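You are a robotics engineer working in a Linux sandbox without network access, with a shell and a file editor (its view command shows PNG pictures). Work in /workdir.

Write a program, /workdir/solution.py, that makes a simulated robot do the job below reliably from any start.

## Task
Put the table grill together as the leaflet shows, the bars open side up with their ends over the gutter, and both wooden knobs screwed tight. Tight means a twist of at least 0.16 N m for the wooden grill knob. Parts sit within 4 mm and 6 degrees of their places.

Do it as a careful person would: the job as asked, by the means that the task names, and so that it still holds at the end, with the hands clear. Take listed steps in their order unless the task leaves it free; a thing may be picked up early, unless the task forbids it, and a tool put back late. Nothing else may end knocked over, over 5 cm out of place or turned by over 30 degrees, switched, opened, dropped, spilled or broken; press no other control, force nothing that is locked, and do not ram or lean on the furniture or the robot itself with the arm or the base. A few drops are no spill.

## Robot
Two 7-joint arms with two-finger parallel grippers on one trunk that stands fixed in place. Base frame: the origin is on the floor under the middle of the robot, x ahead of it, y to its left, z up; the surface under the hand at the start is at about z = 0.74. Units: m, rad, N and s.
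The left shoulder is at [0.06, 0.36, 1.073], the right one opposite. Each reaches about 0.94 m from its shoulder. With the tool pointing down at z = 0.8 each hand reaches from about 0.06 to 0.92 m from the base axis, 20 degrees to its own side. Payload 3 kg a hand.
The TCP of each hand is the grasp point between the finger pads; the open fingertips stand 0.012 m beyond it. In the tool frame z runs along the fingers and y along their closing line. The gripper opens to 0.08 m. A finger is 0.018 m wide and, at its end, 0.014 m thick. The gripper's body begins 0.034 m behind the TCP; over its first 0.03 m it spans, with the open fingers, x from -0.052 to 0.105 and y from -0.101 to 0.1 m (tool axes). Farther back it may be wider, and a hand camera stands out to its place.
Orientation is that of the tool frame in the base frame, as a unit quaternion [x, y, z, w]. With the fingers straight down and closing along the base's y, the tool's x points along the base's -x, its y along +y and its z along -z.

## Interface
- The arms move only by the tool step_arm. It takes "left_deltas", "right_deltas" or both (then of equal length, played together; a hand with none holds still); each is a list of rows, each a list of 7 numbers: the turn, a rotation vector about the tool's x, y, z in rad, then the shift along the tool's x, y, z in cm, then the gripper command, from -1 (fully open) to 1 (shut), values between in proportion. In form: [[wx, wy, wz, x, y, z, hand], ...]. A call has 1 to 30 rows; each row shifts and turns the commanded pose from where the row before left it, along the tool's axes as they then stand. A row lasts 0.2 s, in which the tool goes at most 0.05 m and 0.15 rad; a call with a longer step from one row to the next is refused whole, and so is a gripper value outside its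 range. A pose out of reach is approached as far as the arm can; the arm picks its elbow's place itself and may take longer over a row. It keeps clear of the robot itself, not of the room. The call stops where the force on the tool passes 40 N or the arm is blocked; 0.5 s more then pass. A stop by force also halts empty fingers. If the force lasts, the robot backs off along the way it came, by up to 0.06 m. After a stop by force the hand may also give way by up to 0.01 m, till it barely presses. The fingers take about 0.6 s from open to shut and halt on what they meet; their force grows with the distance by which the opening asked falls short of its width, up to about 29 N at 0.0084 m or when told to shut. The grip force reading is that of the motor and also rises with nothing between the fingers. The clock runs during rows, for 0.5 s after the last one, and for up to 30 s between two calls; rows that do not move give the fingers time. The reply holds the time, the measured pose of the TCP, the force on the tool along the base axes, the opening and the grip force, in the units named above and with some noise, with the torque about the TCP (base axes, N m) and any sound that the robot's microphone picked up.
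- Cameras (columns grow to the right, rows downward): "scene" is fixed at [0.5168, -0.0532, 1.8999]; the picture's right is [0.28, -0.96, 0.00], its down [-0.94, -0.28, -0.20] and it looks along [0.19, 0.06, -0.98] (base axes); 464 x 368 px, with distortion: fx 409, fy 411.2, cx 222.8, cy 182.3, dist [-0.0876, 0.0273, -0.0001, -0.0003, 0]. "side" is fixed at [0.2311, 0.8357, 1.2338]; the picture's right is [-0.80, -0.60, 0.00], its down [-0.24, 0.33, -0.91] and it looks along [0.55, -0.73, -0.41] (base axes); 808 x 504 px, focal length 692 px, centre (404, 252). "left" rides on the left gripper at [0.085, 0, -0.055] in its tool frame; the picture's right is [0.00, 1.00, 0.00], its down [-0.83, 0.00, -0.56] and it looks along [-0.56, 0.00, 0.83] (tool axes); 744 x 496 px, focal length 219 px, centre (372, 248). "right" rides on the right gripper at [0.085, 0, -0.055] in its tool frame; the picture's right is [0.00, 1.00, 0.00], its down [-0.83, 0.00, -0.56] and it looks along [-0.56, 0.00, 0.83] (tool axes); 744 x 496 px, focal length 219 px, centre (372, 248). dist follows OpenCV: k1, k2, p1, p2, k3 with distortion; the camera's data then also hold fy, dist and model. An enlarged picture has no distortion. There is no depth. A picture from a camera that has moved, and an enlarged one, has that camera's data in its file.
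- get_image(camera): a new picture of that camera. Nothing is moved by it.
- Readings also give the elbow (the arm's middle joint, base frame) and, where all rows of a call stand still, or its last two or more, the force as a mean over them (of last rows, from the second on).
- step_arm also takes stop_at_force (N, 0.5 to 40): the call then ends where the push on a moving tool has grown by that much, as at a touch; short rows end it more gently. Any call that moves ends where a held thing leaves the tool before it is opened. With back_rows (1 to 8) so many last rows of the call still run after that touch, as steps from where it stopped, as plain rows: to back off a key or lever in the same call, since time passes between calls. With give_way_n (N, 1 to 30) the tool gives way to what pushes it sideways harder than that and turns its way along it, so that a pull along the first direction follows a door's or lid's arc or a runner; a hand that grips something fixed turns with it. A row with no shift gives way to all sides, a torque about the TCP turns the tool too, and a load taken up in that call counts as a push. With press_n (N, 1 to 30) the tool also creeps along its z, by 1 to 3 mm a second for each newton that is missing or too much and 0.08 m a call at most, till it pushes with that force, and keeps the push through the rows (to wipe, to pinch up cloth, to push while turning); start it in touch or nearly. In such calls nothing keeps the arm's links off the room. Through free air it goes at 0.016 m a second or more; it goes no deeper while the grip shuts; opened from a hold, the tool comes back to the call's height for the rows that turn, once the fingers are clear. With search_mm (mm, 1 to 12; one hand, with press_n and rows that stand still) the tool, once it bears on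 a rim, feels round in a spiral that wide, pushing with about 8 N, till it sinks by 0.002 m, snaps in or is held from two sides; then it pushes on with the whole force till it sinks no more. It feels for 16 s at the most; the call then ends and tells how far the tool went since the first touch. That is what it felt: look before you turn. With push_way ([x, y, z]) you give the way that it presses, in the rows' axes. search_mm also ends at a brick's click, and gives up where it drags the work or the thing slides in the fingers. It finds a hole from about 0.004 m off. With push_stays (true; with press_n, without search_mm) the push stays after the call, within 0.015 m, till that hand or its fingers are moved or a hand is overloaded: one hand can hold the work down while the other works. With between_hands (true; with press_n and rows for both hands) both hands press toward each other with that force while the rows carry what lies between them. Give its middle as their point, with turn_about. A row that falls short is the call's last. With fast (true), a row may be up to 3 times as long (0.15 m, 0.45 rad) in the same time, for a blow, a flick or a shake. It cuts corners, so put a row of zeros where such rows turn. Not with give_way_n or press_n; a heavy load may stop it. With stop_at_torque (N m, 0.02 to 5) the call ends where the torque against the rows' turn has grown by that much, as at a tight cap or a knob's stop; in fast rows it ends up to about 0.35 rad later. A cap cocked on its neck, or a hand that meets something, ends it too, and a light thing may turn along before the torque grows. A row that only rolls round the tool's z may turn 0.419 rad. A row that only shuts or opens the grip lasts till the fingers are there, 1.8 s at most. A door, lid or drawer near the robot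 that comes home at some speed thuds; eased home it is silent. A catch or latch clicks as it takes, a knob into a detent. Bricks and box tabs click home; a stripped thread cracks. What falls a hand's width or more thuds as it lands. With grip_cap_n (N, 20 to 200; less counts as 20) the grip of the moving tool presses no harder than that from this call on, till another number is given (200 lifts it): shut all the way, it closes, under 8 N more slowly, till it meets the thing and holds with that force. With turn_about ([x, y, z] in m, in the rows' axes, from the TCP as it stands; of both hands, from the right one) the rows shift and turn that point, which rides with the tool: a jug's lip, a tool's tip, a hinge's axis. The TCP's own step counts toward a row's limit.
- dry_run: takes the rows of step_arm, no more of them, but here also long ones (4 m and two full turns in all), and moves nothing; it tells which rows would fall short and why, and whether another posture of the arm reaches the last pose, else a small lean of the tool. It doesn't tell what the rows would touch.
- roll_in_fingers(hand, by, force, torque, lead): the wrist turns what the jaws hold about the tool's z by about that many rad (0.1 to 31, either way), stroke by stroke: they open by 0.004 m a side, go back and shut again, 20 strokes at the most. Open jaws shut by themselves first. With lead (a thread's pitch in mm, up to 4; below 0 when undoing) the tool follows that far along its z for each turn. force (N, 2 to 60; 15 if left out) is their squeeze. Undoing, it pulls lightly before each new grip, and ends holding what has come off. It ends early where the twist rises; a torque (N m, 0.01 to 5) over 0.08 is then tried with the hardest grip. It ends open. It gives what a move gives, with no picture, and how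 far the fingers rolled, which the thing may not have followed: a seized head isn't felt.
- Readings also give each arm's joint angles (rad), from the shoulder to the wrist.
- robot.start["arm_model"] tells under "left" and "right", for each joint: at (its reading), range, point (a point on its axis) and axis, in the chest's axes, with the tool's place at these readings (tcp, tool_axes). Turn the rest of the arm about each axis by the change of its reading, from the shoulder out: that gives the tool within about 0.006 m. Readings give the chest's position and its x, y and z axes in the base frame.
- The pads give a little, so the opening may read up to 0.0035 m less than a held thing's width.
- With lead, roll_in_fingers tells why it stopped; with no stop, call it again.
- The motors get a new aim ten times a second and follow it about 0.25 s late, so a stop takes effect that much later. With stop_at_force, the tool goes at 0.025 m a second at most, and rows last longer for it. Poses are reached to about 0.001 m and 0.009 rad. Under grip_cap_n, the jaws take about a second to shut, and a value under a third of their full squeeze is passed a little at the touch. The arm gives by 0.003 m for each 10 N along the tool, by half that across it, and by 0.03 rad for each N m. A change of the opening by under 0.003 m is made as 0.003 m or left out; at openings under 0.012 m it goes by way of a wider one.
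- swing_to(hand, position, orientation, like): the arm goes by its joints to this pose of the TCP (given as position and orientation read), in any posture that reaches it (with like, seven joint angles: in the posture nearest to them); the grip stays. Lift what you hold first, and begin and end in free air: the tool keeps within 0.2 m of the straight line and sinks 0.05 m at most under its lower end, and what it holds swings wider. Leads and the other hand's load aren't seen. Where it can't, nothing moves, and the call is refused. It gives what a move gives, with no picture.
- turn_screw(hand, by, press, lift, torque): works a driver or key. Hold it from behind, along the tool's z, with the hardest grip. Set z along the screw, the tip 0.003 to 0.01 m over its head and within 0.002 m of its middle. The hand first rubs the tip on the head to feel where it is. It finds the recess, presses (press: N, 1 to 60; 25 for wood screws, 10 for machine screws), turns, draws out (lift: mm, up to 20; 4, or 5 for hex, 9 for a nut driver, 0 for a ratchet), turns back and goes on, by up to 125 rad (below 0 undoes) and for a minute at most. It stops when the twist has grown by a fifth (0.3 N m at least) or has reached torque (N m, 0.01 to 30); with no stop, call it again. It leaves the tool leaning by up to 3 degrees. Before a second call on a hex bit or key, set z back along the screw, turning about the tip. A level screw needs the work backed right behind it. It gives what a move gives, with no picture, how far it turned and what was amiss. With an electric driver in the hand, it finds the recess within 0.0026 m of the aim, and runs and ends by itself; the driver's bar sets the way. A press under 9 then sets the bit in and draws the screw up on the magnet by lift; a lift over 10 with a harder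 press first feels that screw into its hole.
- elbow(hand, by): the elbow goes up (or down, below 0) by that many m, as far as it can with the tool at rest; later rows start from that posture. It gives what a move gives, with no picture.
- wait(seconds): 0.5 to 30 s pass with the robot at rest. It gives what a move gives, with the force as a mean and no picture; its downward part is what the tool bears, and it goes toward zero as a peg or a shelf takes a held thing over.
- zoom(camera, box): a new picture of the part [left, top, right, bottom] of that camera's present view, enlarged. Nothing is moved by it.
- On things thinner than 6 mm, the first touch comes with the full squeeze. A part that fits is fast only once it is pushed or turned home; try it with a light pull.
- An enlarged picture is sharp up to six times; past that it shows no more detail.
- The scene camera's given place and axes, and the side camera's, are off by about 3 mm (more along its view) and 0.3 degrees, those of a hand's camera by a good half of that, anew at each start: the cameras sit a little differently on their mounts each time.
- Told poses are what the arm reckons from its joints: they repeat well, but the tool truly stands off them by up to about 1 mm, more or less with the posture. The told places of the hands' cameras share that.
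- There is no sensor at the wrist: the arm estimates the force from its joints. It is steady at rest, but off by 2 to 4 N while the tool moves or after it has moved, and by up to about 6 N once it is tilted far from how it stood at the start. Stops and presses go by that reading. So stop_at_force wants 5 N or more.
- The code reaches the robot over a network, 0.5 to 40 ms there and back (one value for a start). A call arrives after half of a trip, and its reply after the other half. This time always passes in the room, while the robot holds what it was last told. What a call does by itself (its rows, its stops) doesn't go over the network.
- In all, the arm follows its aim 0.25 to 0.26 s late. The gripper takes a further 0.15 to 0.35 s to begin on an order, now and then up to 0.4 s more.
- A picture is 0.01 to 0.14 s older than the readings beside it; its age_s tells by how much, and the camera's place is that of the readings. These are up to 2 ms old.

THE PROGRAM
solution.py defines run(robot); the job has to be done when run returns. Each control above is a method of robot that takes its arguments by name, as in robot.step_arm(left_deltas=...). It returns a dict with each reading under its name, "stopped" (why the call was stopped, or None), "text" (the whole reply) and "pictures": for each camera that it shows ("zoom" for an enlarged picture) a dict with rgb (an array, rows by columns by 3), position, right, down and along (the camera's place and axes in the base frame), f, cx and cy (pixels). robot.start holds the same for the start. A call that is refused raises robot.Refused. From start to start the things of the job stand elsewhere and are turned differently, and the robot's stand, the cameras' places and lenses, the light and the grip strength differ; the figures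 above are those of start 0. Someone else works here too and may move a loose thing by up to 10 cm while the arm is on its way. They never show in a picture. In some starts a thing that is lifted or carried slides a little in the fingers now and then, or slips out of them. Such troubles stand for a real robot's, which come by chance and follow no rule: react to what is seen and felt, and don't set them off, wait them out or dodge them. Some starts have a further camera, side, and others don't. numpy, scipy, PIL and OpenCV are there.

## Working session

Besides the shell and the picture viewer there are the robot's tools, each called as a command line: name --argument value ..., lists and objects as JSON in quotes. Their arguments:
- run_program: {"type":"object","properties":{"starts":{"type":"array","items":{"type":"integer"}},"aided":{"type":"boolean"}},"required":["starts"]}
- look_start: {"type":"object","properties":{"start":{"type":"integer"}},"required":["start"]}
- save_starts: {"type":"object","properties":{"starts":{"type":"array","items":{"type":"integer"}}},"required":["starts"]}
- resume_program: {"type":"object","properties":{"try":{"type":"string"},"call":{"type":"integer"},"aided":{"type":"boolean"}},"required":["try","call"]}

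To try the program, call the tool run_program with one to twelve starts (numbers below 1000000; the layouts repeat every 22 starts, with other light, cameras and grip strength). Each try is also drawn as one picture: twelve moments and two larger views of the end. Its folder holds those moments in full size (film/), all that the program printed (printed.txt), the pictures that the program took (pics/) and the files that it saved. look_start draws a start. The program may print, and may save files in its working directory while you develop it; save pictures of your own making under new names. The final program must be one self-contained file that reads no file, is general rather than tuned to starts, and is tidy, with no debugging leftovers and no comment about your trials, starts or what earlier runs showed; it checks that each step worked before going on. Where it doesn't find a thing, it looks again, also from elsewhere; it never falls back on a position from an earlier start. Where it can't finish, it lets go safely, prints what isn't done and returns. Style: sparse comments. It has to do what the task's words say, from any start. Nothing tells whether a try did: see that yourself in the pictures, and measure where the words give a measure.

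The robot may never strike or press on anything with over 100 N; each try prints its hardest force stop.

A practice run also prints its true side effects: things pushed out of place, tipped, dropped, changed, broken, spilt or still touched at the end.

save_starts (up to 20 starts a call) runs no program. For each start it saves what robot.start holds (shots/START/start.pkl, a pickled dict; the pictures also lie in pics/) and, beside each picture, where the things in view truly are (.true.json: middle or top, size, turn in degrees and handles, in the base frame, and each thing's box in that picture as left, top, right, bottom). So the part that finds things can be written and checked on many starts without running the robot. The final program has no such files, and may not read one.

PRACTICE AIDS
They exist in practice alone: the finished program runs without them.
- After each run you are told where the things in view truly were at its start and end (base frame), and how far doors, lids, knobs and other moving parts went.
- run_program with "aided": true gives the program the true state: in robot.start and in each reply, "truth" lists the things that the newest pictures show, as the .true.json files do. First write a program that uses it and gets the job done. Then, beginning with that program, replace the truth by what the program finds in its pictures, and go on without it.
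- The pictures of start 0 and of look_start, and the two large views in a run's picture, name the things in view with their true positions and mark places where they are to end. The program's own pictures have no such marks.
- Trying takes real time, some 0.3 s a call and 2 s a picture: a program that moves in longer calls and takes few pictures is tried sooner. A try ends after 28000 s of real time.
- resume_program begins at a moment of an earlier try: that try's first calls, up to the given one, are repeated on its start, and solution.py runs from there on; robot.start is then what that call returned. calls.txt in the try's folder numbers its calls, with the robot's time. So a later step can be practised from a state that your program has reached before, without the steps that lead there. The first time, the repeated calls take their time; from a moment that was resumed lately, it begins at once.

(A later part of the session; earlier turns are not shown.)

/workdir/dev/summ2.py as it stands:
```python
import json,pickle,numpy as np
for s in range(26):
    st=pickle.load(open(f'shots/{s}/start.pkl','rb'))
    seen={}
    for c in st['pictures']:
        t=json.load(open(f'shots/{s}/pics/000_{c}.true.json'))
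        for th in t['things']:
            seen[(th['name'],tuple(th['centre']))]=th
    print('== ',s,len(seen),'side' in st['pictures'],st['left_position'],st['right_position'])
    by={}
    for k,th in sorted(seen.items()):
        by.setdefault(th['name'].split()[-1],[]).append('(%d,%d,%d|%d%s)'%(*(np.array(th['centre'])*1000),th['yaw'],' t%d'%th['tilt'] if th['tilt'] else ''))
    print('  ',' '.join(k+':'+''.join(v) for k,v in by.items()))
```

```bash
cd /workdir && cat src/20_vision.py
```

```text
# ---------------------------------------------------------------- pictures and model fitting

def thin_edges(image):
    """Strength (0 to 1) and direction (in eighths of a half turn) of an image's edges."""
    gx, gy = (cv2.Sobel(image, cv2.CV_32F, *order, scale=1 / 8) for order in ((1, 0), (0, 1)))
    xx, yy, xy = (np.einsum('ijk,ijk->ij', a, b) for a, b in ((gx, gx), (gy, gy), (gx, gy)))
    # What is left of the gradient after blurring is shade, not an edge.
    sx, sy = cv2.GaussianBlur(gx, (0, 0), 3), cv2.GaussianBlur(gy, (0, 0), 3)
    size = np.sqrt(xx + yy)
    sharp = size - .8 * np.sqrt(np.einsum('ijk,ijk->ij', sx, sx) + np.einsum('ijk,ijk->ij', sy, sy))
    angle = np.arctan2(cv2.GaussianBlur(2 * xy, (0, 0), 1), cv2.GaussianBlur(xx - yy, (0, 0), 1)) / 2
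    rows, columns = np.indices(size.shape, np.float32)
    du, dv = np.cos(angle), np.sin(angle)
    ridge = ((size >= cv2.remap(size, columns + du, rows + dv, cv2.INTER_LINEAR))
             & (size > cv2.remap(size, columns - du, rows - dv, cv2.INTER_LINEAR)))
    return ridge * edge_strength(sharp, grain(size)), (angle * np.float32(8 / np.pi) + 4) % 8


def grain(gradient):
    sample = gradient[::3, ::3]
    return float(np.percentile(sample[sample > 0], 25)) if sample.any() else 1.


def edge_strength(gradient, noise):
    above = np.maximum(gradient - 1.2 * noise, 0)
    return above / (above + noise + 1.5)


def chroma(rgb):
    logs = np.log(rgb.astype(np.float32) + 4)
    return logs[..., ::2] - logs[..., 1:2]


def likeness(colours, tint):
    """A tint is the chroma relative to the table's, and how far that may be off."""
    return np.exp(-((colours - np.float32(tint[:2])) ** 2).sum(-1) / np.float32(2 * tint[2] ** 2))


def edge_maps(edges, blur, shrink=1):
    """For eight directions, how much nearer to an edge each pixel is than its surroundings are."""
    strength, direction = edges
    maps = []
    for k in range(8):
        lines = strength * np.clip(1.6 - abs((direction - k + 4) % 8 - 4), 0, 1)
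        lines = cv2.resize(lines, None, fx=1 / shrink, fy=1 / shrink, interpolation=cv2.INTER_AREA)
        near = np.minimum(cv2.GaussianBlur(lines, (0, 0), blur / shrink) * (2.5 * blur), 1)
        width = int(10 * blur / shrink) | 1
        maps.append((120 * (near - .7 * cv2.blur(near, (width, width)))).astype(np.int8))
    return np.array(maps)


def direction_bins(tangents):
    return np.round(np.arctan2(tangents[..., 1], tangents[..., 0]) * 8 / np.pi).astype(int) % 8


class Thing:
    def __init__(self, kind, T):
        self.kind, self.solid, self.T = kind, kind.solid, T
        self.match = 0

    @property
    def place(self):
        return self.T[:3, 3]


class View:
    """An undistorted picture. Its camera T may be corrected by a fit, as far as doubt allows."""

    def __init__(self, rgb, T, focal, centre, doubt, white, hands=()):
        self.rgb, self.T, self.focal, self.centre, self.doubt, self.hands = rgb, T, focal, centre, doubt, hands
        self.white = white
        image = cv2.GaussianBlur(np.sqrt(rgb.astype(np.float32) + 4) * 16, (0, 0), .8)
        self.image = cv2.transform(image, 1.8 * np.eye(3) - .8 / 3)
        self.size = np.array(rgb.shape[1::-1])
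        self.noise = grain(norm(self.image[2:, 1:-1] - self.image[:-2, 1:-1], axis=2) / 2 ** .5)
        self.maps = {}

    @property
    def eye(self):
        return self.T[:3, 3]

    def project(self, points):
        local = (points - self.eye) @ self.T[:3, :3]
        return self.centre + self.focal * local[..., :2] / np.maximum(local[..., 2:], 1e-3)

    def depth(self, points):
        return (points - self.eye) @ self.T[:3, 2]

    def shows(self, points, others=()):
        pixels = self.project(points)
        seen = ((pixels > 5) & (pixels < self.size - 6)).all(1)
        blockers = [(solid, T, 1.5) for solid, T in self.hands] + [(o.solid, o.T, -.15) for o in others]
        for solid, T, margin in blockers:
            back = inv(T)
            eye, local = apply(back, self.eye), apply(back, points)
            sight = unit(local - eye)
            near = np.flatnonzero(seen & (norm(np.cross(sight, eye), axis=1) < solid.radius))
            if len(near):
                seen[near] = ~solid.hides(eye, local[near], margin)
        return seen

    def visible(self, thing, others, most=500):
        solid = thing.solid
        index = solid.outline(apply(inv(thing.T), self.eye), 1 + len(solid.points) // (3 * most))
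        return index[self.shows(apply(thing.T, solid.points[index]), [o for o in others if o is not thing])]

    def colours(self, points):
        pixels = np.clip(self.project(points).round().astype(int), 1, self.size - 2)
        return np.mean([self.rgb[pixels[:, 1] + i, pixels[:, 0] + j] for i, j in np.ndindex(2, 2)], axis=0)

    def edge_maps(self, level):
        if not self.maps:
            self.maps['edges'] = thin_edges(self.image)
        if level not in self.maps:
            self.maps[level] = edge_maps(self.maps['edges'], 1.2 * 2 ** level, 2 ** level)
        return self.maps[level]

    def edges_near(self, points, tangents, reach):
        """Offsets and strengths of the edges that run beside the model's points, and the pixel normals."""
        pixels = self.project(points)
        along = self.project(points + .1 * tangents) - pixels
        length = norm(along, axis=1) * 10
        along = unit(along)
        normal = along[:, ::-1] * (-1, 1)
        offsets = np.arange(-reach - 2, reach + 3)
        profile = 0
        for slide in np.linspace(-1, 1, 5):
            grid = (pixels + along * np.minimum(3, 1.5 * length[:, None]) * slide)[:, None]
            grid = (grid + offsets[:, None] * normal[:, None]).astype(np.float32)
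            profile = profile + cv2.remap(self.image, grid, None, cv2.INTER_LINEAR, borderMode=cv2.BORDER_REPLICATE)
        change = (profile[:, 2:] - profile[:, :-2]) / 10
        slope = norm(change, axis=2)
        shade = norm(cv2.GaussianBlur(change, (13, 1), 3), axis=2)[:, 1:-1]
        before, here, after = slope[:, :-2], slope[:, 1:-1], slope[:, 2:]
        fine = np.clip(.5 * (before - after) / np.minimum(before - 2 * here + after, -1e-6), -.5, .5)
        strength = edge_strength(here - .8 * shade, .6 * self.noise) * ((here > before) & (here >= after))
        return offsets[2:-2] + fine, strength, normal

    def plan_view(self, low, size, step, height, image=None):
        """The picture as it falls on the level plane at that height; rows run along y."""
        axes = self.T[:3, :3].T
        corner = np.r_[low, height] - self.eye
        camera = np.array([[self.focal, 0, self.centre[0]], [0, self.focal, self.centre[1]], [0, 0, 1]])
        warp = camera @ np.c_[axes[:, :2] * step, axes @ corner]
        return cv2.warpPerspective(self.image if image is None else image, warp, tuple(map(int, size)),
                                   flags=cv2.INTER_LINEAR | cv2.WARP_INVERSE_MAP)


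def balance(tangents):
    """Weights under which the few edges across a part count nearly as much as its long ones."""
    lengthwise = abs(tangents[:, 0]) > .95
    share = lengthwise.mean()
    weights = np.where(lengthwise, 1 / (share + .1), 1 / (1.1 - share))
    return weights / weights.sum()


def grope(thing, views, doubt, others=(), tries=1500):
    """Annealed random search for the pose near the thing's present one that lies best on the edges."""
    solid, start, sights = thing.solid, thing.T, []
    for view in views:
        index = view.visible(thing, others)
        if len(index) > 8:
            weights = np.cumsum(balance(solid.tangents[index]))
            index = index[np.searchsorted(weights, (np.arange(110) + .5) / 110)]
            sights.append((view, solid.points[index] @ start[:3, :3].T, solid.tangents[index] @ start[:3, :3].T))
    if not sights:
        return
    reach = norm(doubt[:3], axis=0).max() + .3 * solid.radius * norm(doubt[3:], axis=0).max()
    samples, width = RANDOM.normal(size=(tries, 6)) * 1.3, .45
    while True:
        steps = samples @ doubt.T
        turns = Rotation.from_rotvec(steps[:, 3:]).as_matrix().transpose(0, 2, 1)
        score = -(samples ** 2).sum(1) * .35
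        for view, arms, tangents in sights:
            points = arms @ turns + (start[:3, 3] + steps[:, :3])[:, None]
            pixels = view.project(points)
            bins = direction_bins(view.project(points + .1 * tangents @ turns) - pixels)
            blur = .6 * width * reach * view.focal / view.depth(start[:3, 3])
            level = int(np.clip(np.round(np.log2(max(blur, 1) / 1.2)), 0, 3))
            maps = view.edge_maps(level)
            cells = np.clip((pixels + .5) / 2 ** level, 0, np.array(maps.shape[:0:-1]) - 1).astype(int)
            score += maps[bins, cells[..., 1], cells[..., 0]].mean(1) / len(sights)
        best = samples[np.argsort(-score)[:40]]
        if width * reach < .4:
            break
        samples = np.r_[best, np.repeat(best, 12, 0) + RANDOM.normal(size=(480, 6)) * width]
        width *= .65
    thing.T = nudged(start, doubt @ best[0])


def fit(doubts, views, others=(), blurs=(2, 1.5, 1.1, .9, .8, .7)):
    """Pulls the things (keys of doubts) and the cameras onto the edges; sets each thing's match."""
    blocks = list(doubts) + list(views)
    roots = list(doubts.values()) + [view.doubt for view in views]
    state = np.zeros(6 * len(blocks))
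    everything = list({*others, *doubts})
    for count, blur in enumerate(blurs):
        if count in (0, 3):
            seen = [(i, j, blocks[j].visible(thing, everything))
                    for i, thing in enumerate(doubts) for j in range(len(doubts), len(blocks))]
        normal, pull, hits = np.eye(len(state)), -state, [[] for _ in doubts]
        for i, j, index in seen:
            thing, view = blocks[i], blocks[j]
            if len(index) < 6:
                continue
            points, tangents = apply(thing.T, thing.solid.points[index]), thing.solid.tangents[index]
            depth = view.depth(points)
            width = (blur * np.hypot(1, .35 * view.focal / depth))[:, None]
            offsets, strength, across = view.edges_near(points, tangents @ thing.T[:3, :3].T, int(3 * width.mean()) + 4)
            votes = strength * np.exp(-(offsets / width) ** 2 / 2)
            total = votes.sum(1)
            error = (votes * offsets).sum(1) / np.maximum(total, 1e-9)
            slant = (across * (view.project(points) - view.centre)).sum(1)
            slope = np.c_[across * view.focal, -slant] @ view.T[:3, :3].T / depth[:, None]
            J = np.c_[np.c_[slope, np.cross(points - thing.place, slope)] @ roots[i],
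                      -np.c_[slope, np.cross(points - view.eye, slope)] @ roots[j]]
            weight = total / (total + .3) * (blur / width[:, 0] / 1.5) ** 2
            slots = np.r_[6 * i:6 * i + 6, 6 * j:6 * j + 6]
            normal[np.ix_(slots, slots)] += J.T @ (J * weight[:, None])
            pull[slots] += J.T @ (weight * error)
            chance = strength.mean(1) * 2.5 * width[:, 0]
            hits[i].append(np.c_[np.minimum(total, 1) - .5 * np.minimum(chance, 1), abs(tangents[:, 0]) > .95])
        step = 1.25 * np.linalg.solve(normal, pull)
        state += step
        for k, block in enumerate(blocks):
            block.T = nudged(block.T, roots[k] @ step[6 * k:6 * k + 6])
    for thing, found in zip(doubts, hits):
        value, lengthwise = np.vstack(found or [np.zeros((0, 2))]).T
        thing.parts = [value[lengthwise == k].sum() / ((lengthwise == k).sum() + 2) for k in (0, 1)]
        thing.seen = len(value)
        thing.match = np.sqrt(np.prod(np.maximum(thing.parts, 0)))
    covariance = inv(normal)
    for k, thing in enumerate(doubts):
        thing.error = np.sqrt(np.diag(roots[k] @ covariance[6 * k:6 * k + 6, 6 * k:6 * k + 6] @ roots[k].T))


def tinted(thing, views, others=()):
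    """How well the thing's upper faces have its colour."""
    points = apply(thing.T, thing.solid.top(thing.T, 120)) + (0, 0, .3)
    shares = [likeness(chroma(view.colours(points[view.shows(points, {thing, *others})])) - view.white, thing.kind.tint)
              for view in views]
    return np.concatenate(shares).sum() / (sum(map(len, shares)) + 1)


class Plan:
    """A view laid out on a level plane, in which resting things are sought at every place and heading."""

    def __init__(self, view, low, high, height, step, rim=160):
        self.view, self.low, self.high, self.height, self.step = view, np.array(low), np.array(high), height, step
        self.origin = self.low - rim
        size = 2 * np.ceil((self.high + rim - self.origin) / step)
        image = view.plan_view(self.origin - step / 4, size, step / 2, height)
        self.maps = edge_maps(thin_edges(image), 1.5, 2)
        rgb = view.plan_view(self.origin - step / 4, size, step / 2, height, view.rgb)
        self.colours = chroma(cv2.resize(rgb, None, fx=.5, fy=.5, interpolation=cv2.INTER_AREA)) - view.white

    def flatten(self, points):
        eye = self.view.eye
        return (eye + (points - eye) * (self.height - eye[2]) / (points[:, 2:] - eye[2]))[:, :2]

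    def scan(self, kind, rest, floor, most, cell=260):
        """The best (score, pose) pairs of that kind lying in that way on a floor of that height."""
        solid, found = kind.solid, []
        counts = np.ceil((self.high - self.low) / cell).astype(int)
        size = np.ceil((self.high - self.low) / counts / self.step).astype(int)
        tinted = (100 * likeness(self.colours, kind.tint) - 50).astype(np.int8)
        windows = sliding_window_view(np.r_[self.maps, tinted[None]], size[::-1], (1, 2))
        upright = abs(rest[2, 0]) > .9
        mirrored = len(kind.twins) > 1 and abs(rest[2, 1]) < .01 or kind is BRICK
        yaws = [0] if upright else np.arange(0, 180 if mirrored else 360, min(12, 90 * self.step / solid.radius))
        for corner in self.low + np.array(list(np.ndindex(*counts))) * size * self.step:
            middle = corner + size * self.step / 2
            best, best_yaw = np.zeros(size[::-1], np.int16), np.zeros(size[::-1], np.float32)
            for yaw in yaws:
                T = shift(*middle, floor) @ turn('z', yaw) @ rest
                index = solid.glance(apply(inv(T), self.view.eye), 64)
                points = apply(T, solid.points[index])
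                flat = self.flatten(points)
                bins = direction_bins(self.flatten(points + solid.tangents[index] @ T[:3, :3].T) - flat)
                top = self.flatten(apply(T, solid.top(T, 32)))
                flat, bins = np.r_[flat, top], np.r_[bins, np.full(len(top), 8)]
                cells = np.round((flat - middle + corner - self.origin) / self.step).astype(int)
                cells = np.clip(cells, 0, np.array(windows.shape[2:0:-1]) - 1)
                score = windows[bins, cells[:, 1], cells[:, 0]].sum(0, dtype=np.int16)
                best_yaw[score > best] = yaw
                np.maximum(best, score, out=best)
            rows, columns = np.nonzero((best == cv2.dilate(best, np.ones((5, 5)))) & (best > 0))
            for k in np.argsort(-best[rows, columns])[:most]:
                row, column = rows[k], columns[k]
                place = corner + np.array([column, row]) * self.step
                # The template was made for the cell's middle; undo the parallax of being off it.
                rise = (floor + 1.5 * rest[2, 3] - self.height) * (kind is not BODY)
                place = place - (place - middle) * rise / (self.view.eye[2] - self.height)
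                found.append((best[row, column] / 64 / 120, shift(*place, floor) @ turn('z', best_yaw[row, column]) @ rest))
        return sorted(found, key=lambda pair: -pair[0])[:most]


def stitch(views):
    """One view from enlargements that were taken from the same place."""
    focal = min(view.focal for view in views)
    low = np.min([-v.centre * focal / v.focal for v in views], axis=0)
    high = np.max([(v.size - v.centre) * focal / v.focal for v in views], axis=0)
    size = tuple(map(int, high - low))
    total, weight = np.zeros(size[::-1] + (3,), np.float32), np.zeros(size[::-1], np.float32)
    for view in views:
        scale = focal / view.focal
        warp = np.c_[np.eye(2) * scale, -low - view.centre * scale]
        rows, columns = (np.minimum(np.arange(n), np.arange(n)[::-1]).astype(np.float32) for n in view.size[::-1])
        share = cv2.warpAffine(np.minimum.outer(rows, columns), warp, size)
        total += cv2.warpAffine(view.rgb, warp, size, flags=cv2.INTER_CUBIC) * share[..., None]
        weight += share
    rgb = (total / np.maximum(weight, 1e-3)[..., None] + .5).astype(np.uint8)
    return View(rgb, views[0].T, focal, -low, views[0].doubt, views[0].white, views[0].hands)
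```

```bash
cd /workdir && cat solution.py && cat dev/build.py dev/core.py dev/off.py dev/off2.py dev/sv.py
```

```text
import numpy as np, cv2, time, pickle, os
from scipy.spatial.transform import Rotation as R
np.set_printoptions(precision=4,suppress=True,linewidth=200)
def pose(r,h):
    T=np.eye(4); T[:3,:3]=R.from_quat(r[h+'_orientation']).as_matrix(); T[:3,3]=r[h+'_position']; return T
def down(p,yaw=0,pitch=0):
    T=np.eye(4); T[:3,:3]=R.from_euler('z',yaw,degrees=True).as_matrix()@R.from_euler('y',-pitch,degrees=True).as_matrix()@np.diag([-1.,1,-1]); T[:3,3]=p; return T
def rows(A,B,g,step=0.04,turn=0.14):
    rv=R.from_matrix(A[:3,:3].T@B[:3,:3]).as_rotvec(); d=B[:3,3]-A[:3,3]
    n=max(1,int(np.ceil(max(np.linalg.norm(d)/step,np.linalg.norm(rv)/turn))))
    out=[]; M=A[:3,:3]
    for i in range(n):
        out.append([*(rv/n),*(M.T@d/n*100),g]); M=M@R.from_rotvec(rv/n).as_matrix()
    return [[float(x) for x in r] for r in out]
class P:
    def __init__(s,robot): s.robot=robot; s.r=robot.start; s.g={'left':-1,'right':-1}; s.log=[]
    def go(s,h,B,g=None,tag='',**kw):
        if g is not None: s.g[h]=g
        rr=rows(pose(s.r,h),B,s.g[h],kw.pop('step',0.04),kw.pop('turn',0.14))
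        for i in range(0,len(rr),30):
            t=time.time()
            s.r=s.robot.step_arm(**{h+'_deltas':rr[i:i+30]},**kw)
        T=pose(s.r,h)
        print(tag,h,len(rr),'rows t',s.r['time_s'],'err mm',(T[:3,3]-B[:3,3])*1000,'rot',R.from_matrix(T[:3,:3]@B[:3,:3].T).as_rotvec(),s.r['stopped'],list(s.r['pictures']),'real %.1f'%(time.time()-t), 'F',s.r[h+'_contact_force'],'w',s.r[h+'_grip_width'],s.r[h+'_finger_force'])
        if np.linalg.norm(T[:3,3]-B[:3,3])>0.004: print('   !!',[l for l in s.r['text'].split('\n') if not l.startswith(('left_','right_','chest','time'))], s.r[h+'_joint angles'])
        return s.r
    def zoomat(s,cam,X,z,pic=None):
        p=pic or s.pic(cam)
        d=np.array(X)-p['position']; u=p['cx']+p['f']*(d@p['right'])/(d@p['along']); v=p['cy']+p['f']*(d@p['down'])/(d@p['along'])
        H,W=p['rgb'].shape[:2]; w=W/z/2; h=H/z/2
        u=np.clip(u,w,W-w); v=np.clip(v,h,H-h)
        r=s.robot.zoom(camera=cam,box=[int(u-w),int(v-h),int(u+w),int(v+h)])
        return r['pictures']['zoom']
    def pic(s,cam):
        r=s.robot.get_image(camera=cam); return r['pictures'][cam]

def both(s,A,B):
    T={'left':A,'right':B}; n=max(len(rows(pose(s.r,h),T[h],-1,0.045,0.14)) for h in T)
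    rr={}
    for h in T:
        a=pose(s.r,h); rv=R.from_matrix(a[:3,:3].T@T[h][:3,:3]).as_rotvec(); d=T[h][:3,3]-a[:3,3]; M=a[:3,:3]; o=[]
        for i in range(n):
            o.append([float(x) for x in [*(rv/n),*(M.T@d/n*100),-1]]); M=M@R.from_rotvec(rv/n).as_matrix()
        rr[h+'_deltas']=o
    s.r=s.robot.step_arm(**rr)
def run(robot):
    s=P(robot); log={'start':{k:v for k,v in robot.start.items() if k!='pictures'},'shots':[]}
    def z(tag,cam,box):
        r=robot.zoom(camera=cam,box=[int(b) for b in box]); p=r['pictures']['zoom']
        ok,buf=cv2.imencode('.png',p['rgb'][...,::-1])
        log['shots'].append(dict(tag=tag,cam=cam,box=box,pic={k:v for k,v in p.items() if k!='rgb'},png=buf,truth=r.get('truth'),read={k:v for k,v in s.r.items() if k not in('pictures','arm_model','truth')}))
    both(s,down([.36,.42,1.02],-45,30),down([.36,-.42,1.02],45,30))
    p=robot.start['pictures']['scene']; H,W=p['rgb'].shape[:2]
    X=np.array([[x,y,.76] for x in np.arange(.49,1.0,.02) for y in np.arange(-.68,.69,.02)])-p['position']
    C=np.stack([X@p['right'],X@p['down'],X@p['along']],1)
    uv=cv2.projectPoints(C,np.zeros(3),np.zeros(3),np.array([[p['f'],0,p['cx']],[0,p.get('fy',p['f']),p['cy']],[0,0,1]]),np.array(p.get('dist',np.zeros(5))))[0][:,0]
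    uv=uv[(uv>0).all(1)&(uv[:,0]<W)&(uv[:,1]<H)]
    k=1150/p['f']; w,h=int(W/k),int(H/k); lo,hi=uv.min(0),uv.max(0)
    nx,ny=np.ceil((hi-lo-6)/[w-6,h-6]).astype(int)
    for i in range(nx):
        for j in range(ny):
            a=int(np.clip(lo[0]+i*(w-6),0,W-w)); b=int(np.clip(lo[1]+j*(h-6),0,H-h))
            if ((uv[:,0]>a+3)&(uv[:,0]<a+w-3)&(uv[:,1]>b+3)&(uv[:,1]<b+h-3)).sum()>12: z('tile','scene',[a,b,a+w,b+h])
    for hd in ('left','right'):
        z('watch',hd,[252,150,492,310]); z('fingers',hd,[222,270,522,430])
    both(s,down([.75,.33,1.02],0,-12),down([.75,-.33,1.02],0,-12))
    for hd in ('left','right'):
        z('top',hd,[150,0,594,330])
    both(s,down([.70,.16,1.0],0,-8),down([.70,-.16,1.0],0,-8))
    z('mid','left',[250,0,694,330]) ; z('mid','right',[50,0,494,330])
    pickle.dump(log,open('survey.pkl','wb'))

import glob,sys,re
def text(dev=True,upto='99'):
    s=''.join(open(f).read() for f in sorted(glob.glob('/workdir/src/[0-9]*.py')) if f.split('/')[-1][:2]<=upto and (dev or 'dev' not in f.split('/')[-1]))
    if not dev: s=''.join(l for l in s.splitlines(True) if not l.rstrip().endswith('# DEV'))
    return s
if __name__=='__main__':
    open('/workdir/solution.py','w').write(text('final' not in sys.argv))
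import sys,os; os.environ['OPENBLAS_NUM_THREADS']='1'; sys.path.insert(0,'/workdir/dev')
import build,time,pickle,glob,json
open('/workdir/out/_core.py','w').write(build.text())
exec(compile(build.text(),'/workdir/out/_core.py','exec'))
from mont import mont
from sv import survey
np.set_printoptions(precision=2,suppress=True,linewidth=200)
def draw(view,things,others=(),gamma=.65,r=14,crop=None):
    im=(255*(view.rgb[...,::-1]/255.)**gamma).astype(np.uint8).copy(); allp=[]
    for k,t in enumerate(things):
        idx=view.visible(t,list(others)+list(things),most=2000); uv=view.project(apply(t.T,t.solid.points[idx])); allp.append(uv)
        for a,b in uv: cv2.circle(im,(int(a*16),int(b*16)),r,[(0,255,0),(255,255,0),(0,255,255),(255,0,255)][k%4],-1,cv2.LINE_AA,4)
    if crop is not None and len(np.vstack(allp)):
        uv=np.vstack(allp); lo=np.maximum(uv.min(0)-crop,0).astype(int); hi=(uv.max(0)+crop).astype(int); im=im[lo[1]:hi[1],lo[0]:hi[0]]
    return im
from core import *
MOUNT=shift(85,0,-55.7)@turn('y',-34.23)@turn('z',90)
def mk(o,fix,doubt):
    p=o['pic']; C=pose(p['position']*1000,Rotation.from_matrix(np.c_[p['right'],p['down'],p['along']]).as_matrix())
    hands=[] if o['cam']=='scene' else [(hand_solid_nocam,C@inv(MOUNT))]
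    return View(p['rgb'],C@fix,p['f'],np.array([p['cx']-.5,p['cy']-.5]),doubt,np.zeros(2,np.float32),hands)
hand_solid_nocam=Solid([prism(1, (-101, 101), [(-20, -34), (20, -34), (31, -55), (31, -105), (-31, -105), (-31, -55)])]+[q for side in (-1,1) for q in (box((-9, 9), (40 * side, 54 * side), (-7, 12)),prism(0, (-10, 10), [((40 + y) * side, z) for y, z in [(3, -7), (15, -7), (27, -25), (27, -34), (10, -34)]]))],14)
KN={'body':BODY,'brick':BRICK,'bearer':BEARER,'gutter':GUTTER,'bar':BAR,'knob':KNOB}
def truth_thing(t):
    k=KN[t['name'].split()[-1]]; c=np.array(t['centre'])*1000; y=t['yaw']
    if k is BODY: T=shift(c[0],c[1],740)@turn('z',y)@shift(y=17.5)
    elif k is KNOB: T=shift(*c)@(turn('z',y+180)@turn('y',90-t['tilt']) if t['tilt']>45 else turn('y',-90))
    else: T=shift(*c)@turn('z',y+(90 if k in (BAR,BRICK) else 0))
    return Thing(k,T)
def load(n):
    L=survey(n); sh=L['shots']; fix={}
    for o in sh:
        if o['tag']=='fingers':
            p=o['pic']; v=View(p['rgb'],MOUNT.copy(),p['f'],np.array([p['cx']-.5,p['cy']-.5]),spread(0,0),0)
            pads=Thing(FingerPads(),np.eye(4)); grope(pads,[v],spread(2,0)); v.T=inv(pads.T)@v.T; pads.T=np.eye(4); v.doubt=spread(2,.17)
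            fit({pads:spread(0,0)},[v]); fix[o['cam']]=inv(MOUNT)@v.T; fix[o['cam']+'q']=pads.match
    V={'scene':stitch([mk(o,np.eye(4),spread(3.5,.3)) for o in sh if o['tag']=='tile'])}
    for o in sh:
        if o['tag'] in('watch','top','mid'): V[o['tag']+o['cam'][0]]=mk(o,fix[o['cam']],spread(.7,.12))
    tr={}
    for o in sh:
        for t in o['truth']: tr[t['name'],tuple(t['centre'])]=t
    return V,[truth_thing(t) for t in tr.values()],fix
ALL=(0,1,2,3,4,7,8,9,11,12,14,16,17,20)
def err(t,tr):
    c=[u for u in tr if u.kind is t.kind]; u=min(c,key=lambda u:norm(u.place-t.place)); 
    a=np.degrees(np.arccos(np.clip(t.T[:3,0]@u.T[:3,0] if t.kind in(BODY,KNOB) else abs(t.T[:3,0]@u.T[:3,0]),-1,1)))
    return t.place-u.place,a
if __name__=='__main__':
    ims=[]
    for n in ALL:
        V,tr,fix=load(n); sc=V['scene']; t0=time.time()
        plan=Plan(sc,(500,-400),(950,400),812,4,rim=220); c=plan.scan(BODY,LEVEL,740,6); t1=time.time()
        print(n,'pads %.2f %.2f'%(fix['leftq'],fix['rightq']),sc.size,'%.1fs'%(t1-t0),[('%.2f'%s,*map(int,(norm(err(Thing(BODY,T),tr)[0]),err(Thing(BODY,T),tr)[1]))) for s,T in c])
        ims.append(sc.rgb[...,::-1])
    mont(ims,'../out/m1.png',5,400,400,ALL)
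from off import *
RESTING=lambda s,t,z=0,tilt=0:spread((s,s,z),(tilt,tilt,t))
def along_sight(view,thing,s,t,z,tilt):
    root=spread((s,s,0),(tilt,tilt,t)); d=thing.place-view.eye; root[:3,2]=d/d[2]*z; return root
BR=np.array([[s*u,v,46.3] for s in(-1,1) for u in (106,116,126) for v in(-100,-108,-115)],float)
def body_and_cal(V):
    sc=V['scene']; G=np.array([[x,y,740] for x in range(570,900,12) for y in range(-300,300,12)],float)
    def white(v,o=()): 
        c=chroma(v.colours(G[v.shows(G,o)])); w=np.median(c,0)
        for r in (.15,.06,.03,.03): w=np.median(c[norm(c-w,axis=1)<max(r,np.percentile(norm(c-w,axis=1),10))],0)
        return w.astype(np.float32)
    for v in V.values(): v.white=white(v)
    plan=Plan(sc,(500,-400),(950,400),812,4,rim=220); best=[]
    hv=[V[k] for k in ('watchl','watchr','topl','topr')]
    for s,T in plan.scan(BODY,LEVEL,740,2):
        dark=[]
        for tw in END_FOR_END:
            b=Thing(BODY,T@tw); X=apply(b.T,BR); dark.append(np.mean(np.concatenate([v.colours(X[v.shows(X,[b])])[:,1] for v in [sc]+hv])))
        b=Thing(BODY,T@END_FOR_END[np.argmin(dark)]); sc.doubt=spread(0,0); grope(b,[sc],RESTING(4,1.2),tries=500); fit({b:RESTING(3,1,5)},[sc]); best.append(b); b.dark=dark
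    b=max(best,key=lambda b:b.match); ms=np.array([x.match for x in best]+b.dark)
    seen=b.T
    grope(b,hv,RESTING(6,.4,4)); fit({b:RESTING(5,1,5)},hv); sc.T=b.T@inv(seen)@sc.T; sc.doubt=spread(4,.3)
    fit({b:RESTING(3,1,3)},hv+[sc]); sc.doubt=spread(.7,.08)
    for v in V.values(): v.white=white(v,[b])
    return b,ms
if __name__=='__main__':
  out=[]
  for n in ([int(a) for a in sys.argv[1:]] or ALL):
    V,tr,fix=load(n); sc=V['scene']; t0=time.time(); b,ms=body_and_cal(V); t1=time.time()
    print(n,ms,'%.2f'%b.match,err(b,tr)[0],'%.1f %.1fs'%(err(b,tr)[1],t1-t0),[v.white for v in V.values()] if n==0 else '')
    plan=Plan(sc,(500,-680),(960,680),772,2); hv=[V['topl'],V['topr']]
    for v in hv+[sc]: v.doubt=spread(.4,.03)
    for k in PARTS:
        t0=time.time(); c=[]
        for rest in (k.rests[:2] if k is KNOB else k.rests[:1]): c+=plan.scan(k,rest,751,k.count*3+8)
        t1=time.time(); rows=[]
        for rank,(s,T) in enumerate(c):
            t=Thing(k,T); vs=[sc,hv[int(T[1,3]<b.place[1])]]; keep=[v.T for v in vs]
            grope(t,vs,along_sight(sc,t,2,1.5 if k is not KNOB else 8,7,1),tries=800); fit({t:spread((2,2,3),(3,3,3))},vs)
            for v,T0 in zip(vs,keep): v.T=T0
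            e,a=err(t,tr)
            rows.append((norm(e[:2])<5.5 and abs(e[2])<7 and a<(8 if k is KNOB else 3),rank,s,t.match,*t.parts,norm(e),a,tinted(t,vs),*t.place))
        rows=np.array(rows); good=rows[rows[:,0]>0]; bad=rows[(rows[:,6]>30)]; near=rows[(rows[:,0]==0)&(rows[:,6]<=30)]
        uniq=len({tuple(np.round(min((u for u in tr if u.kind is k),key=lambda u:norm(u.place-g[-3:])).place)) for g in good})
        f=lambda A,i,fn:fn(A[:,i]) if len(A) else 0
        print('   %-6s %d/%d'%(k.name,uniq,k.count),'scan %.2f|%.2f'%(f(good,2,min),f(bad,2,max)),'match %.2f|%.2f|near %.2f'%(f(good,3,min),f(bad,3,max),f(near,3,max)),'tint %.2f|%.2f'%(f(good,8,min),f(bad,8,max)),'err %.1f'%f(good,6,max),'t %.1f %.1f'%(t1-t0,time.time()-t1))
        out.append((n,k.name,rows))
  pickle.dump(out,open('../out/det.pkl','wb'))
import pickle,glob,cv2,numpy as np
def survey(n):
    f=sorted(glob.glob(f'/workdir/runs/*_start{n}/survey.pkl'))[-1]; L=pickle.load(open(f,'rb'))
    for o in L['shots']: o['pic']['rgb']=cv2.imdecode(o['png'],1)[...,::-1].copy()
    return L
```

View /workdir/start0/pics/000_side.png

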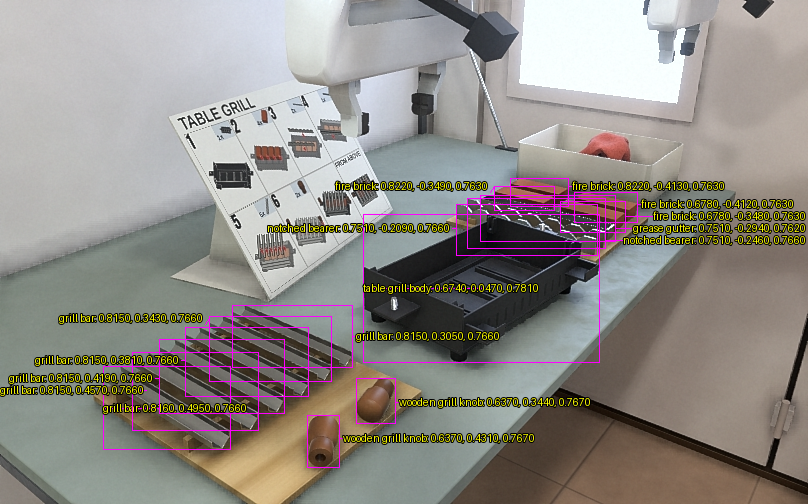

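```bash
cd /workdir && python3 dev/summ2.py 2>&1 | head -60; ls runs out | head -80; cat dev/mont.py
```

```text
==  0 16 True [0.5871, 0.3775, 1.1038] [0.5284, -0.2052, 1.0943]
   brick:(678,-412,763|-90)(678,-348,763|-90)(822,-413,763|-90)(822,-349,763|-90) gutter:(751,-294,762|0) bar:(815,305,766|-90)(815,343,766|-90)(815,381,766|-90)(815,419,766|-90)(815,457,766|-90)(816,495,766|-90) bearer:(751,-246,766|0)(751,-209,766|0) body:(674,47,781|-96) knob:(637,344,767|-73 t90)(637,431,767|129 t90)
==  1 16 True [0.5607, 0.2537, 1.0891] [0.537, -0.1298, 1.0545]
   brick:(728,-408,763|-90)(728,-344,763|-90)(872,-408,763|-90)(872,-344,763|-90) gutter:(800,-290,762|0) bar:(852,492,766|-89)(853,454,766|-89)(854,416,766|-89)(855,378,766|-89)(856,302,766|-89)(856,340,766|-89) bearer:(800,-242,766|0)(800,-205,766|0) body:(746,74,781|-159) knob:(660,456,767|132 t90)(702,344,777|-179)
==  2 16 True [0.5253, 0.3466, 1.1055] [0.6198, -0.1118, 1.0247]
   brick:(678,-358,763|-90)(678,-294,763|-90)(822,-358,763|-90)(822,-294,763|-90) gutter:(750,-240,762|0) bar:(581,536,748|-178)(813,535,766|-89)(814,459,766|-89)(815,383,766|-89)(815,421,766|-89)(816,345,766|-89) bearer:(750,-192,766|0)(750,-155,766|0) body:(675,76,781|-90) knob:(648,333,767|150 t90)(652,520,767|-26 t90)
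==  3 16 True [0.5875, 0.1777, 1.0498] [0.5319, -0.305, 1.047]
   brick:(678,-508,763|-90)(678,-444,763|-90)(822,-508,763|-90)(822,-444,763|-90) gutter:(750,-390,762|0) bar:(806,388,766|-86)(808,350,766|-86)(811,312,766|-86)(814,275,766|-86)(817,237,766|-86)(819,199,766|-86) bearer:(750,-342,766|0)(750,-305,766|0) body:(719,-138,781|-3) knob:(623,320,767|49 t90)(625,240,767|-61 t90)
==  4 16 True [0.5791, 0.1194, 1.0815] [0.5028, -0.344, 1.0674]
   brick:(678,-558,763|-90)(678,-494,763|-90)(822,-558,763|-90)(822,-494,763|-90) gutter:(750,-440,762|0) bar:(585,327,748|170)(799,256,766|-89)(799,294,766|-89)(800,180,766|-89)(800,218,766|-89)(801,142,766|-89) bearer:(750,-392,766|0)(750,-355,766|0) body:(703,-124,781|-90) knob:(659,196,767|-90 t90)(828,345,767|79 t90)
==  5 16 True [0.3812, 0.6306, 1.011] [0.6075, -0.2555, 1.0753]
   brick:(678,-508,763|-90)(678,-444,763|-90)(822,-508,763|-90)(822,-444,763|-90) gutter:(750,-390,762|0) bar:(795,190,766|-90)(795,228,766|-90)(795,266,766|-90)(795,304,766|-90)(795,342,766|-90)(795,380,766|-90) bearer:(750,-342,766|0)(750,-305,766|0) body:(701,-61,781|-82) knob:(566,329,756|3 t90)(647,203,767|-40 t90)
==  6 16 True [0.5587, 0.2977, 1.1012] [0.6208, -0.1405, 1.0604]
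   brick:(678,-358,763|-90)(678,-294,763|-90)(822,-358,763|-90)(822,-294,763|-90) gutter:(750,-240,762|0) bar:(769,344,766|-90)(769,382,766|-90)(769,420,766|-90)(769,458,766|-90)(769,496,766|-90)(769,534,766|-90) bearer:(750,-192,766|0)(750,-155,766|0) body:(721,84,781|-91) knob:(614,347,767|-36 t90)(624,546,767|-115 t90)
==  7 16 True [0.5806, 0.2745, 1.1058] [0.5725, -0.1911, 1.0276]
   brick:(728,-408,763|-90)(728,-344,763|-90)(872,-408,763|-90)(872,-344,763|-90) gutter:(800,-290,762|0) bar:(834,301,766|-91)(834,339,766|-91)(835,377,766|-91)(836,415,766|-91)(837,453,766|-91)(837,491,766|-91) bearer:(800,-242,766|0)(800,-205,766|0) body:(803,36,781|88) knob:(626,263,756|-109 t90)(657,339,767|-123 t90)
==  8 16 True [0.5488, 0.2309, 1.0041] [0.5734, -0.2132, 1.0351]
   brick:(678,-508,763|-90)(678,-444,763|-90)(822,-508,763|-90)(822,-444,763|-90) gutter:(750,-390,762|0) bar:(775,380,766|-89)(776,266,766|-89)(776,304,766|-89)(776,342,766|-89)(777,190,766|-89)(777,228,766|-89) bearer:(750,-342,766|0)(750,-305,766|0) body:(691,-61,781|-86) knob:(624,234,777|-179)(624,313,767|1 t90)
==  9 16 True [0.5313, 0.2889, 1.0443] [0.5056, -0.2479, 1.0319]
   brick:(678,-458,763|-90)(678,-394,763|-90)(822,-458,763|-90)(822,-394,763|-90) gutter:(750,-340,762|0) bar:(805,436,766|-86)(808,398,766|-86)(811,360,766|-86)(813,322,766|-86)(816,284,766|-86)(819,246,766|-86) bearer:(750,-292,766|0)(750,-255,766|0) body:(727,4,781|178) knob:(590,358,756|61 t90)(625,287,767|-179 t90)
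==  10 16 True [0.4972, 0.2041, 1.101] [0.3724, -0.6404, 1.0063]
   brick:(728,-458,763|-90)(728,-394,763|-90)(872,-458,763|-90)(872,-394,763|-90) gutter:(800,-340,762|0) bar:(848,253,766|-91)(849,291,766|-91)(849,329,766|-91)(850,367,766|-91)(850,405,766|-91)(851,443,766|-91) bearer:(800,-292,766|0)(800,-255,766|0) body:(767,-14,781|97) knob:(670,247,767|-155 t90)(687,439,767|-90 t90)
==  11 16 True [0.5129, 0.1363, 1.0274] [0.5258, -0.3402, 1.056]
   brick:(681,-496,763|-89)(683,-560,763|-89)(825,-492,763|-89)(827,-556,763|-89) gutter:(752,-440,762|1) bar:(763,344,766|-84)(767,307,766|-84)(771,269,766|-84)(776,231,766|-84)(780,193,766|-84)(784,155,766|-84) bearer:(750,-355,766|1)(751,-392,766|1) body:(740,-181,781|-1) knob:(623,235,767|137 t90)(627,184,777|-174)
==  12 16 True [0.6115, 0.2279, 1.1078] [0.619, -0.1849, 1.0949]
   brick:(655,-460,763|-90)(655,-396,763|-90)(799,-460,763|-90)(799,-396,763|-90) gutter:(727,-342,762|0) bar:(756,256,766|-102)(764,293,766|-102)(772,330,766|-102)(780,367,766|-102)(788,404,766|-102)(796,442,766|-102) bearer:(726,-294,766|0)(726,-257,766|0) body:(738,41,781|-1) knob:(581,439,760|108 t101)(608,180,756|92 t90)
==  13 16 True [0.5263, 0.2194, 1.0556] [0.5283, -0.2043, 1.0899]
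   brick:(728,-508,763|-90)(728,-444,763|-90)(872,-508,763|-90)(872,-444,763|-90) gutter:(800,-390,762|0) bar:(845,190,766|-90)(845,228,766|-90)(845,266,766|-90)(845,304,766|-90)(845,342,766|-90)(845,380,766|-90) bearer:(800,-342,766|0)(800,-305,766|0) body:(760,-64,781|-94) knob:(669,209,767|143 t90)(699,285,767|102 t90)
==  14 16 True [0.5843, 0.3072, 1.0309] [0.6256, -0.1983, 1.0108]
   brick:(728,-408,763|-90)(728,-344,763|-90)(872,-408,763|-90)(872,-344,763|-90) gutter:(800,-290,762|0) bar:(833,484,766|-87)(835,446,766|-87)(837,408,766|-87)(839,370,766|-87)(841,332,766|-87)(844,294,766|-87) bearer:(800,-242,766|0)(800,-205,766|0) body:(770,33,781|178) knob:(641,475,767|28 t90)(694,209,756|-86 t90)
==  15 16 True [0.6253, 0.3003, 1.0538] [0.6325, -0.2134, 1.0234]
   brick:(678,-408,763|-90)(678,-344,763|-90)(822,-408,763|-90)(822,-344,763|-90) gutter:(750,-290,762|0) bar:(795,290,766|-90)(795,328,766|-90)(795,366,766|-90)(795,404,766|-90)(795,442,766|-90)(795,480,766|-90) bearer:(750,-242,766|0)(750,-205,766|0) body:(734,52,781|-90) knob:(613,322,767|-102 t90)(613,439,767|44 t90)
==  16 16 True [0.515, 0.2171, 1.0325] [0.589, -0.3638, 1.0456]
   brick:(678,-558,763|-90)(678,-494,763|-90)(822,-558,763|-90)(896,-263,752|-161) gutter:(750,-440,762|0) bar:(805,342,766|-89)(806,266,766|-89)(806,304,766|-89)(807,228,766|-89)(808,152,766|-89)(808,190,766|-89) bearer:(750,-392,766|0)(750,-355,766|0) body:(712,-117,781|-92) knob:(546,222,756|48 t90)(631,137,767|61 t90)
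==  17 16 True [0.6481, 0.2628, 1.0834] [0.5362, -0.2134, 1.0502]
   brick:(640,-457,762|-86 t10)(728,-394,763|-90)(872,-458,763|-90)(872,-394,763|-90) gutter:(800,-340,762|0) bar:(845,240,766|-90)(845,278,766|-90)(845,316,766|-90)(845,354,766|-90)(845,392,766|-90)(845,430,766|-90) bearer:(800,-292,766|0)(800,-255,766|0) body:(733,-7,781|-93) knob:(685,361,767|23 t90)(691,250,767|-53 t90)
==  18 16 True [0.6172, 0.3047, 1.0074] [0.561, -0.1736, 1.0923]
   brick:(728,-458,763|-90)(728,-394,763|-90)(872,-458,763|-90)(872,-394,763|-90) gutter:(800,-340,762|0) bar:(851,241,766|-95)(854,279,766|-95)(857,317,766|-95)(860,354,766|-95)(863,392,766|-95)(866,430,766|-95) bearer:(800,-292,766|0)(800,-255,766|0) body:(771,-20,781|-93) knob:(665,264,767|37 t90)(696,418,767|-19 t90)
==  19 16 True [0.3222, 0.6885, 1.02] [0.5795, -0.117, 1.0846]
   brick:(667,-355,763|-92)(670,-291,763|-92)(811,-360,763|-92)(813,-297,763|-92) gutter:(743,-240,762|-2) bar:(795,340,766|-90)(795,378,766|-90)(795,416,766|-90)(795,454,766|-90)(795,492,766|-90)(795,530,766|-90) bearer:(745,-192,766|-2)(747,-155,766|-2) body:(738,88,781|-94) knob:(562,473,756|110 t90)(650,364,767|115 t90)
==  20 16 True [0.646, 0.2637, 1.0926] [0.4696, -0.2556, 1.069]
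   brick:(670,-515,763|-90)(670,-451,763|-90)(814,-515,763|-90)(814,-451,763|-90) gutter:(852,-380,762|-179) bar:(568,315,748|4)(795,190,766|-90)(795,228,766|-90)(795,266,766|-90)(795,342,766|-90)(795,380,766|-90) bearer:(743,-349,766|0)(743,-312,766|0) body:(735,-53,781|-85) knob:(645,196,767|6 t90)(657,311,767|-30 t90)
==  21 16 True [0.5374, 0.1759, 1.0127] [0.4834, -0.2311, 1.067]
   brick:(728,-508,763|-90)(728,-444,763|-90)(872,-508,763|-90)(872,-444,763|-90) gutter:(800,-390,762|0) bar:(813,390,766|-86)(816,352,766|-86)(819,314,766|-86)(822,276,766|-86)(825,238,766|-86)(827,200,766|-86) bearer:(800,-342,766|0)(800,-305,766|0) body:(746,-63,781|-42) knob:(635,288,767|-171 t90)(650,180,767|178 t90)
==  22 16 True [0.5369, 0.3548, 1.0542] [0.6212, -0.1329, 1.0338]
   brick:(678,-412,763|-90)(678,-348,763|-90)(822,-413,763|-90)(822,-349,763|-90) gutter:(751,-294,762|0) bar:(815,305,766|-90)(815,343,766|-90)(815,381,766|-90)(815,419,766|-90)(815,457,766|-90)(816,495,766|-90) bearer:(751,-246,766|0)(751,-209,766|0) body:(674,47,781|-96) knob:(637,344,767|-73 t90)(637,431,767|129 t90)
==  23 16 True [0.5305, 0.2874, 1.0666] [0.6293, -0.1664, 1.0564]
   brick:(728,-408,763|-90)(728,-344,763|-90)(872,-408,763|-90)(872,-344,763|-90) gutter:(800,-290,762|0) bar:(852,493,766|-89)(853,455,766|-89)(854,417,766|-89)(855,341,766|-89)(855,379,766|-89)(856,303,766|-89) bearer:(800,-242,766|0)(800,-205,766|0) body:(746,74,781|-159) knob:(660,456,767|132 t90)(702,344,777|-179)
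==  24 16 True [0.3235, 0.687, 1.0259] [0.6092, -0.1574, 1.0854]
   brick:(678,-358,763|-90)(678,-294,763|-90)(822,-358,763|-90)(822,-294,763|-90) gutter:(750,-240,762|0) bar:(581,536,748|-178)(813,535,766|-89)(814,459,766|-89)(815,383,766|-89)(815,421,766|-89)(816,345,766|-89) bearer:(750,-192,766|0)(750,-155,766|0) body:(675,76,781|-90) knob:(648,333,767|150 t90)(652,520,767|-26 t90)
==  25 16 True [0.5326, 0.1339, 1.0064] [0.4945, -0.2057, 1.0919]
   brick:(678,-508,763|-90)(678,-444,763|-90)(822,-508,763|-90)(822,-444,763|-90) gutter:(750,-390,762|0) bar:(806,388,766|-86)(808,350,766|-86)(811,312,766|-86)(814,275,766|-86)(817,237,766|-86)(819,199,766|-86) bearer:(750,-342,766|0)(750,-305,766|0) body:(719,-138,781|-3) knob:(623,320,767|49 t90)(625,240,767|-61 t90)
out:
_core.py
a.txt
b.txt
det.pkl
det1.pkl
m1.png
m2.png
p_bar.png
p_bar2.png
p_bearer.png
p_gutter.png
p_gutter2.png
p_knob.png
summ.txt

runs:
003_start0
004_start0
005_start0
006_start0
007_start0
008_start7
009_start0
009_start1
010_start11
010_start12
010_start14
010_start16
010_start17
010_start2
010_start20
010_start3
010_start4
010_start7
010_start8
010_start9
import sys,cv2,numpy as np
def mont(files,out,cols,w,h,labels=None):
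    ims=[]
    for i,f in enumerate(files):
        im=cv2.imread(f) if isinstance(f,str) else f
        if im is None: im=np.zeros((h,w,3),np.uint8)
        s=min(w/im.shape[1],h/im.shape[0])
        im=cv2.resize(im,None,fx=s,fy=s,interpolation=cv2.INTER_AREA if s<1 else cv2.INTER_CUBIC)
        c=np.zeros((h,w,3),np.uint8); c[:min(h,im.shape[0]),:min(w,im.shape[1])]=im[:h,:w]
        if labels: cv2.putText(c,str(labels[i]),(5,20),0,0.6,(0,255,255),2)
        ims.append(c)
    while len(ims)%cols: ims.append(np.zeros((h,w,3),np.uint8))
    cv2.imwrite(out,np.vstack([np.hstack(ims[i:i+cols]) for i in range(0,len(ims),cols)]))
if __name__=='__main__':
    mont(sys.argv[5:],sys.argv[1],int(sys.argv[2]),int(sys.argv[3]),int(sys.argv[4]),[f.split('/')[-1] for f in sys.argv[5:]])
```

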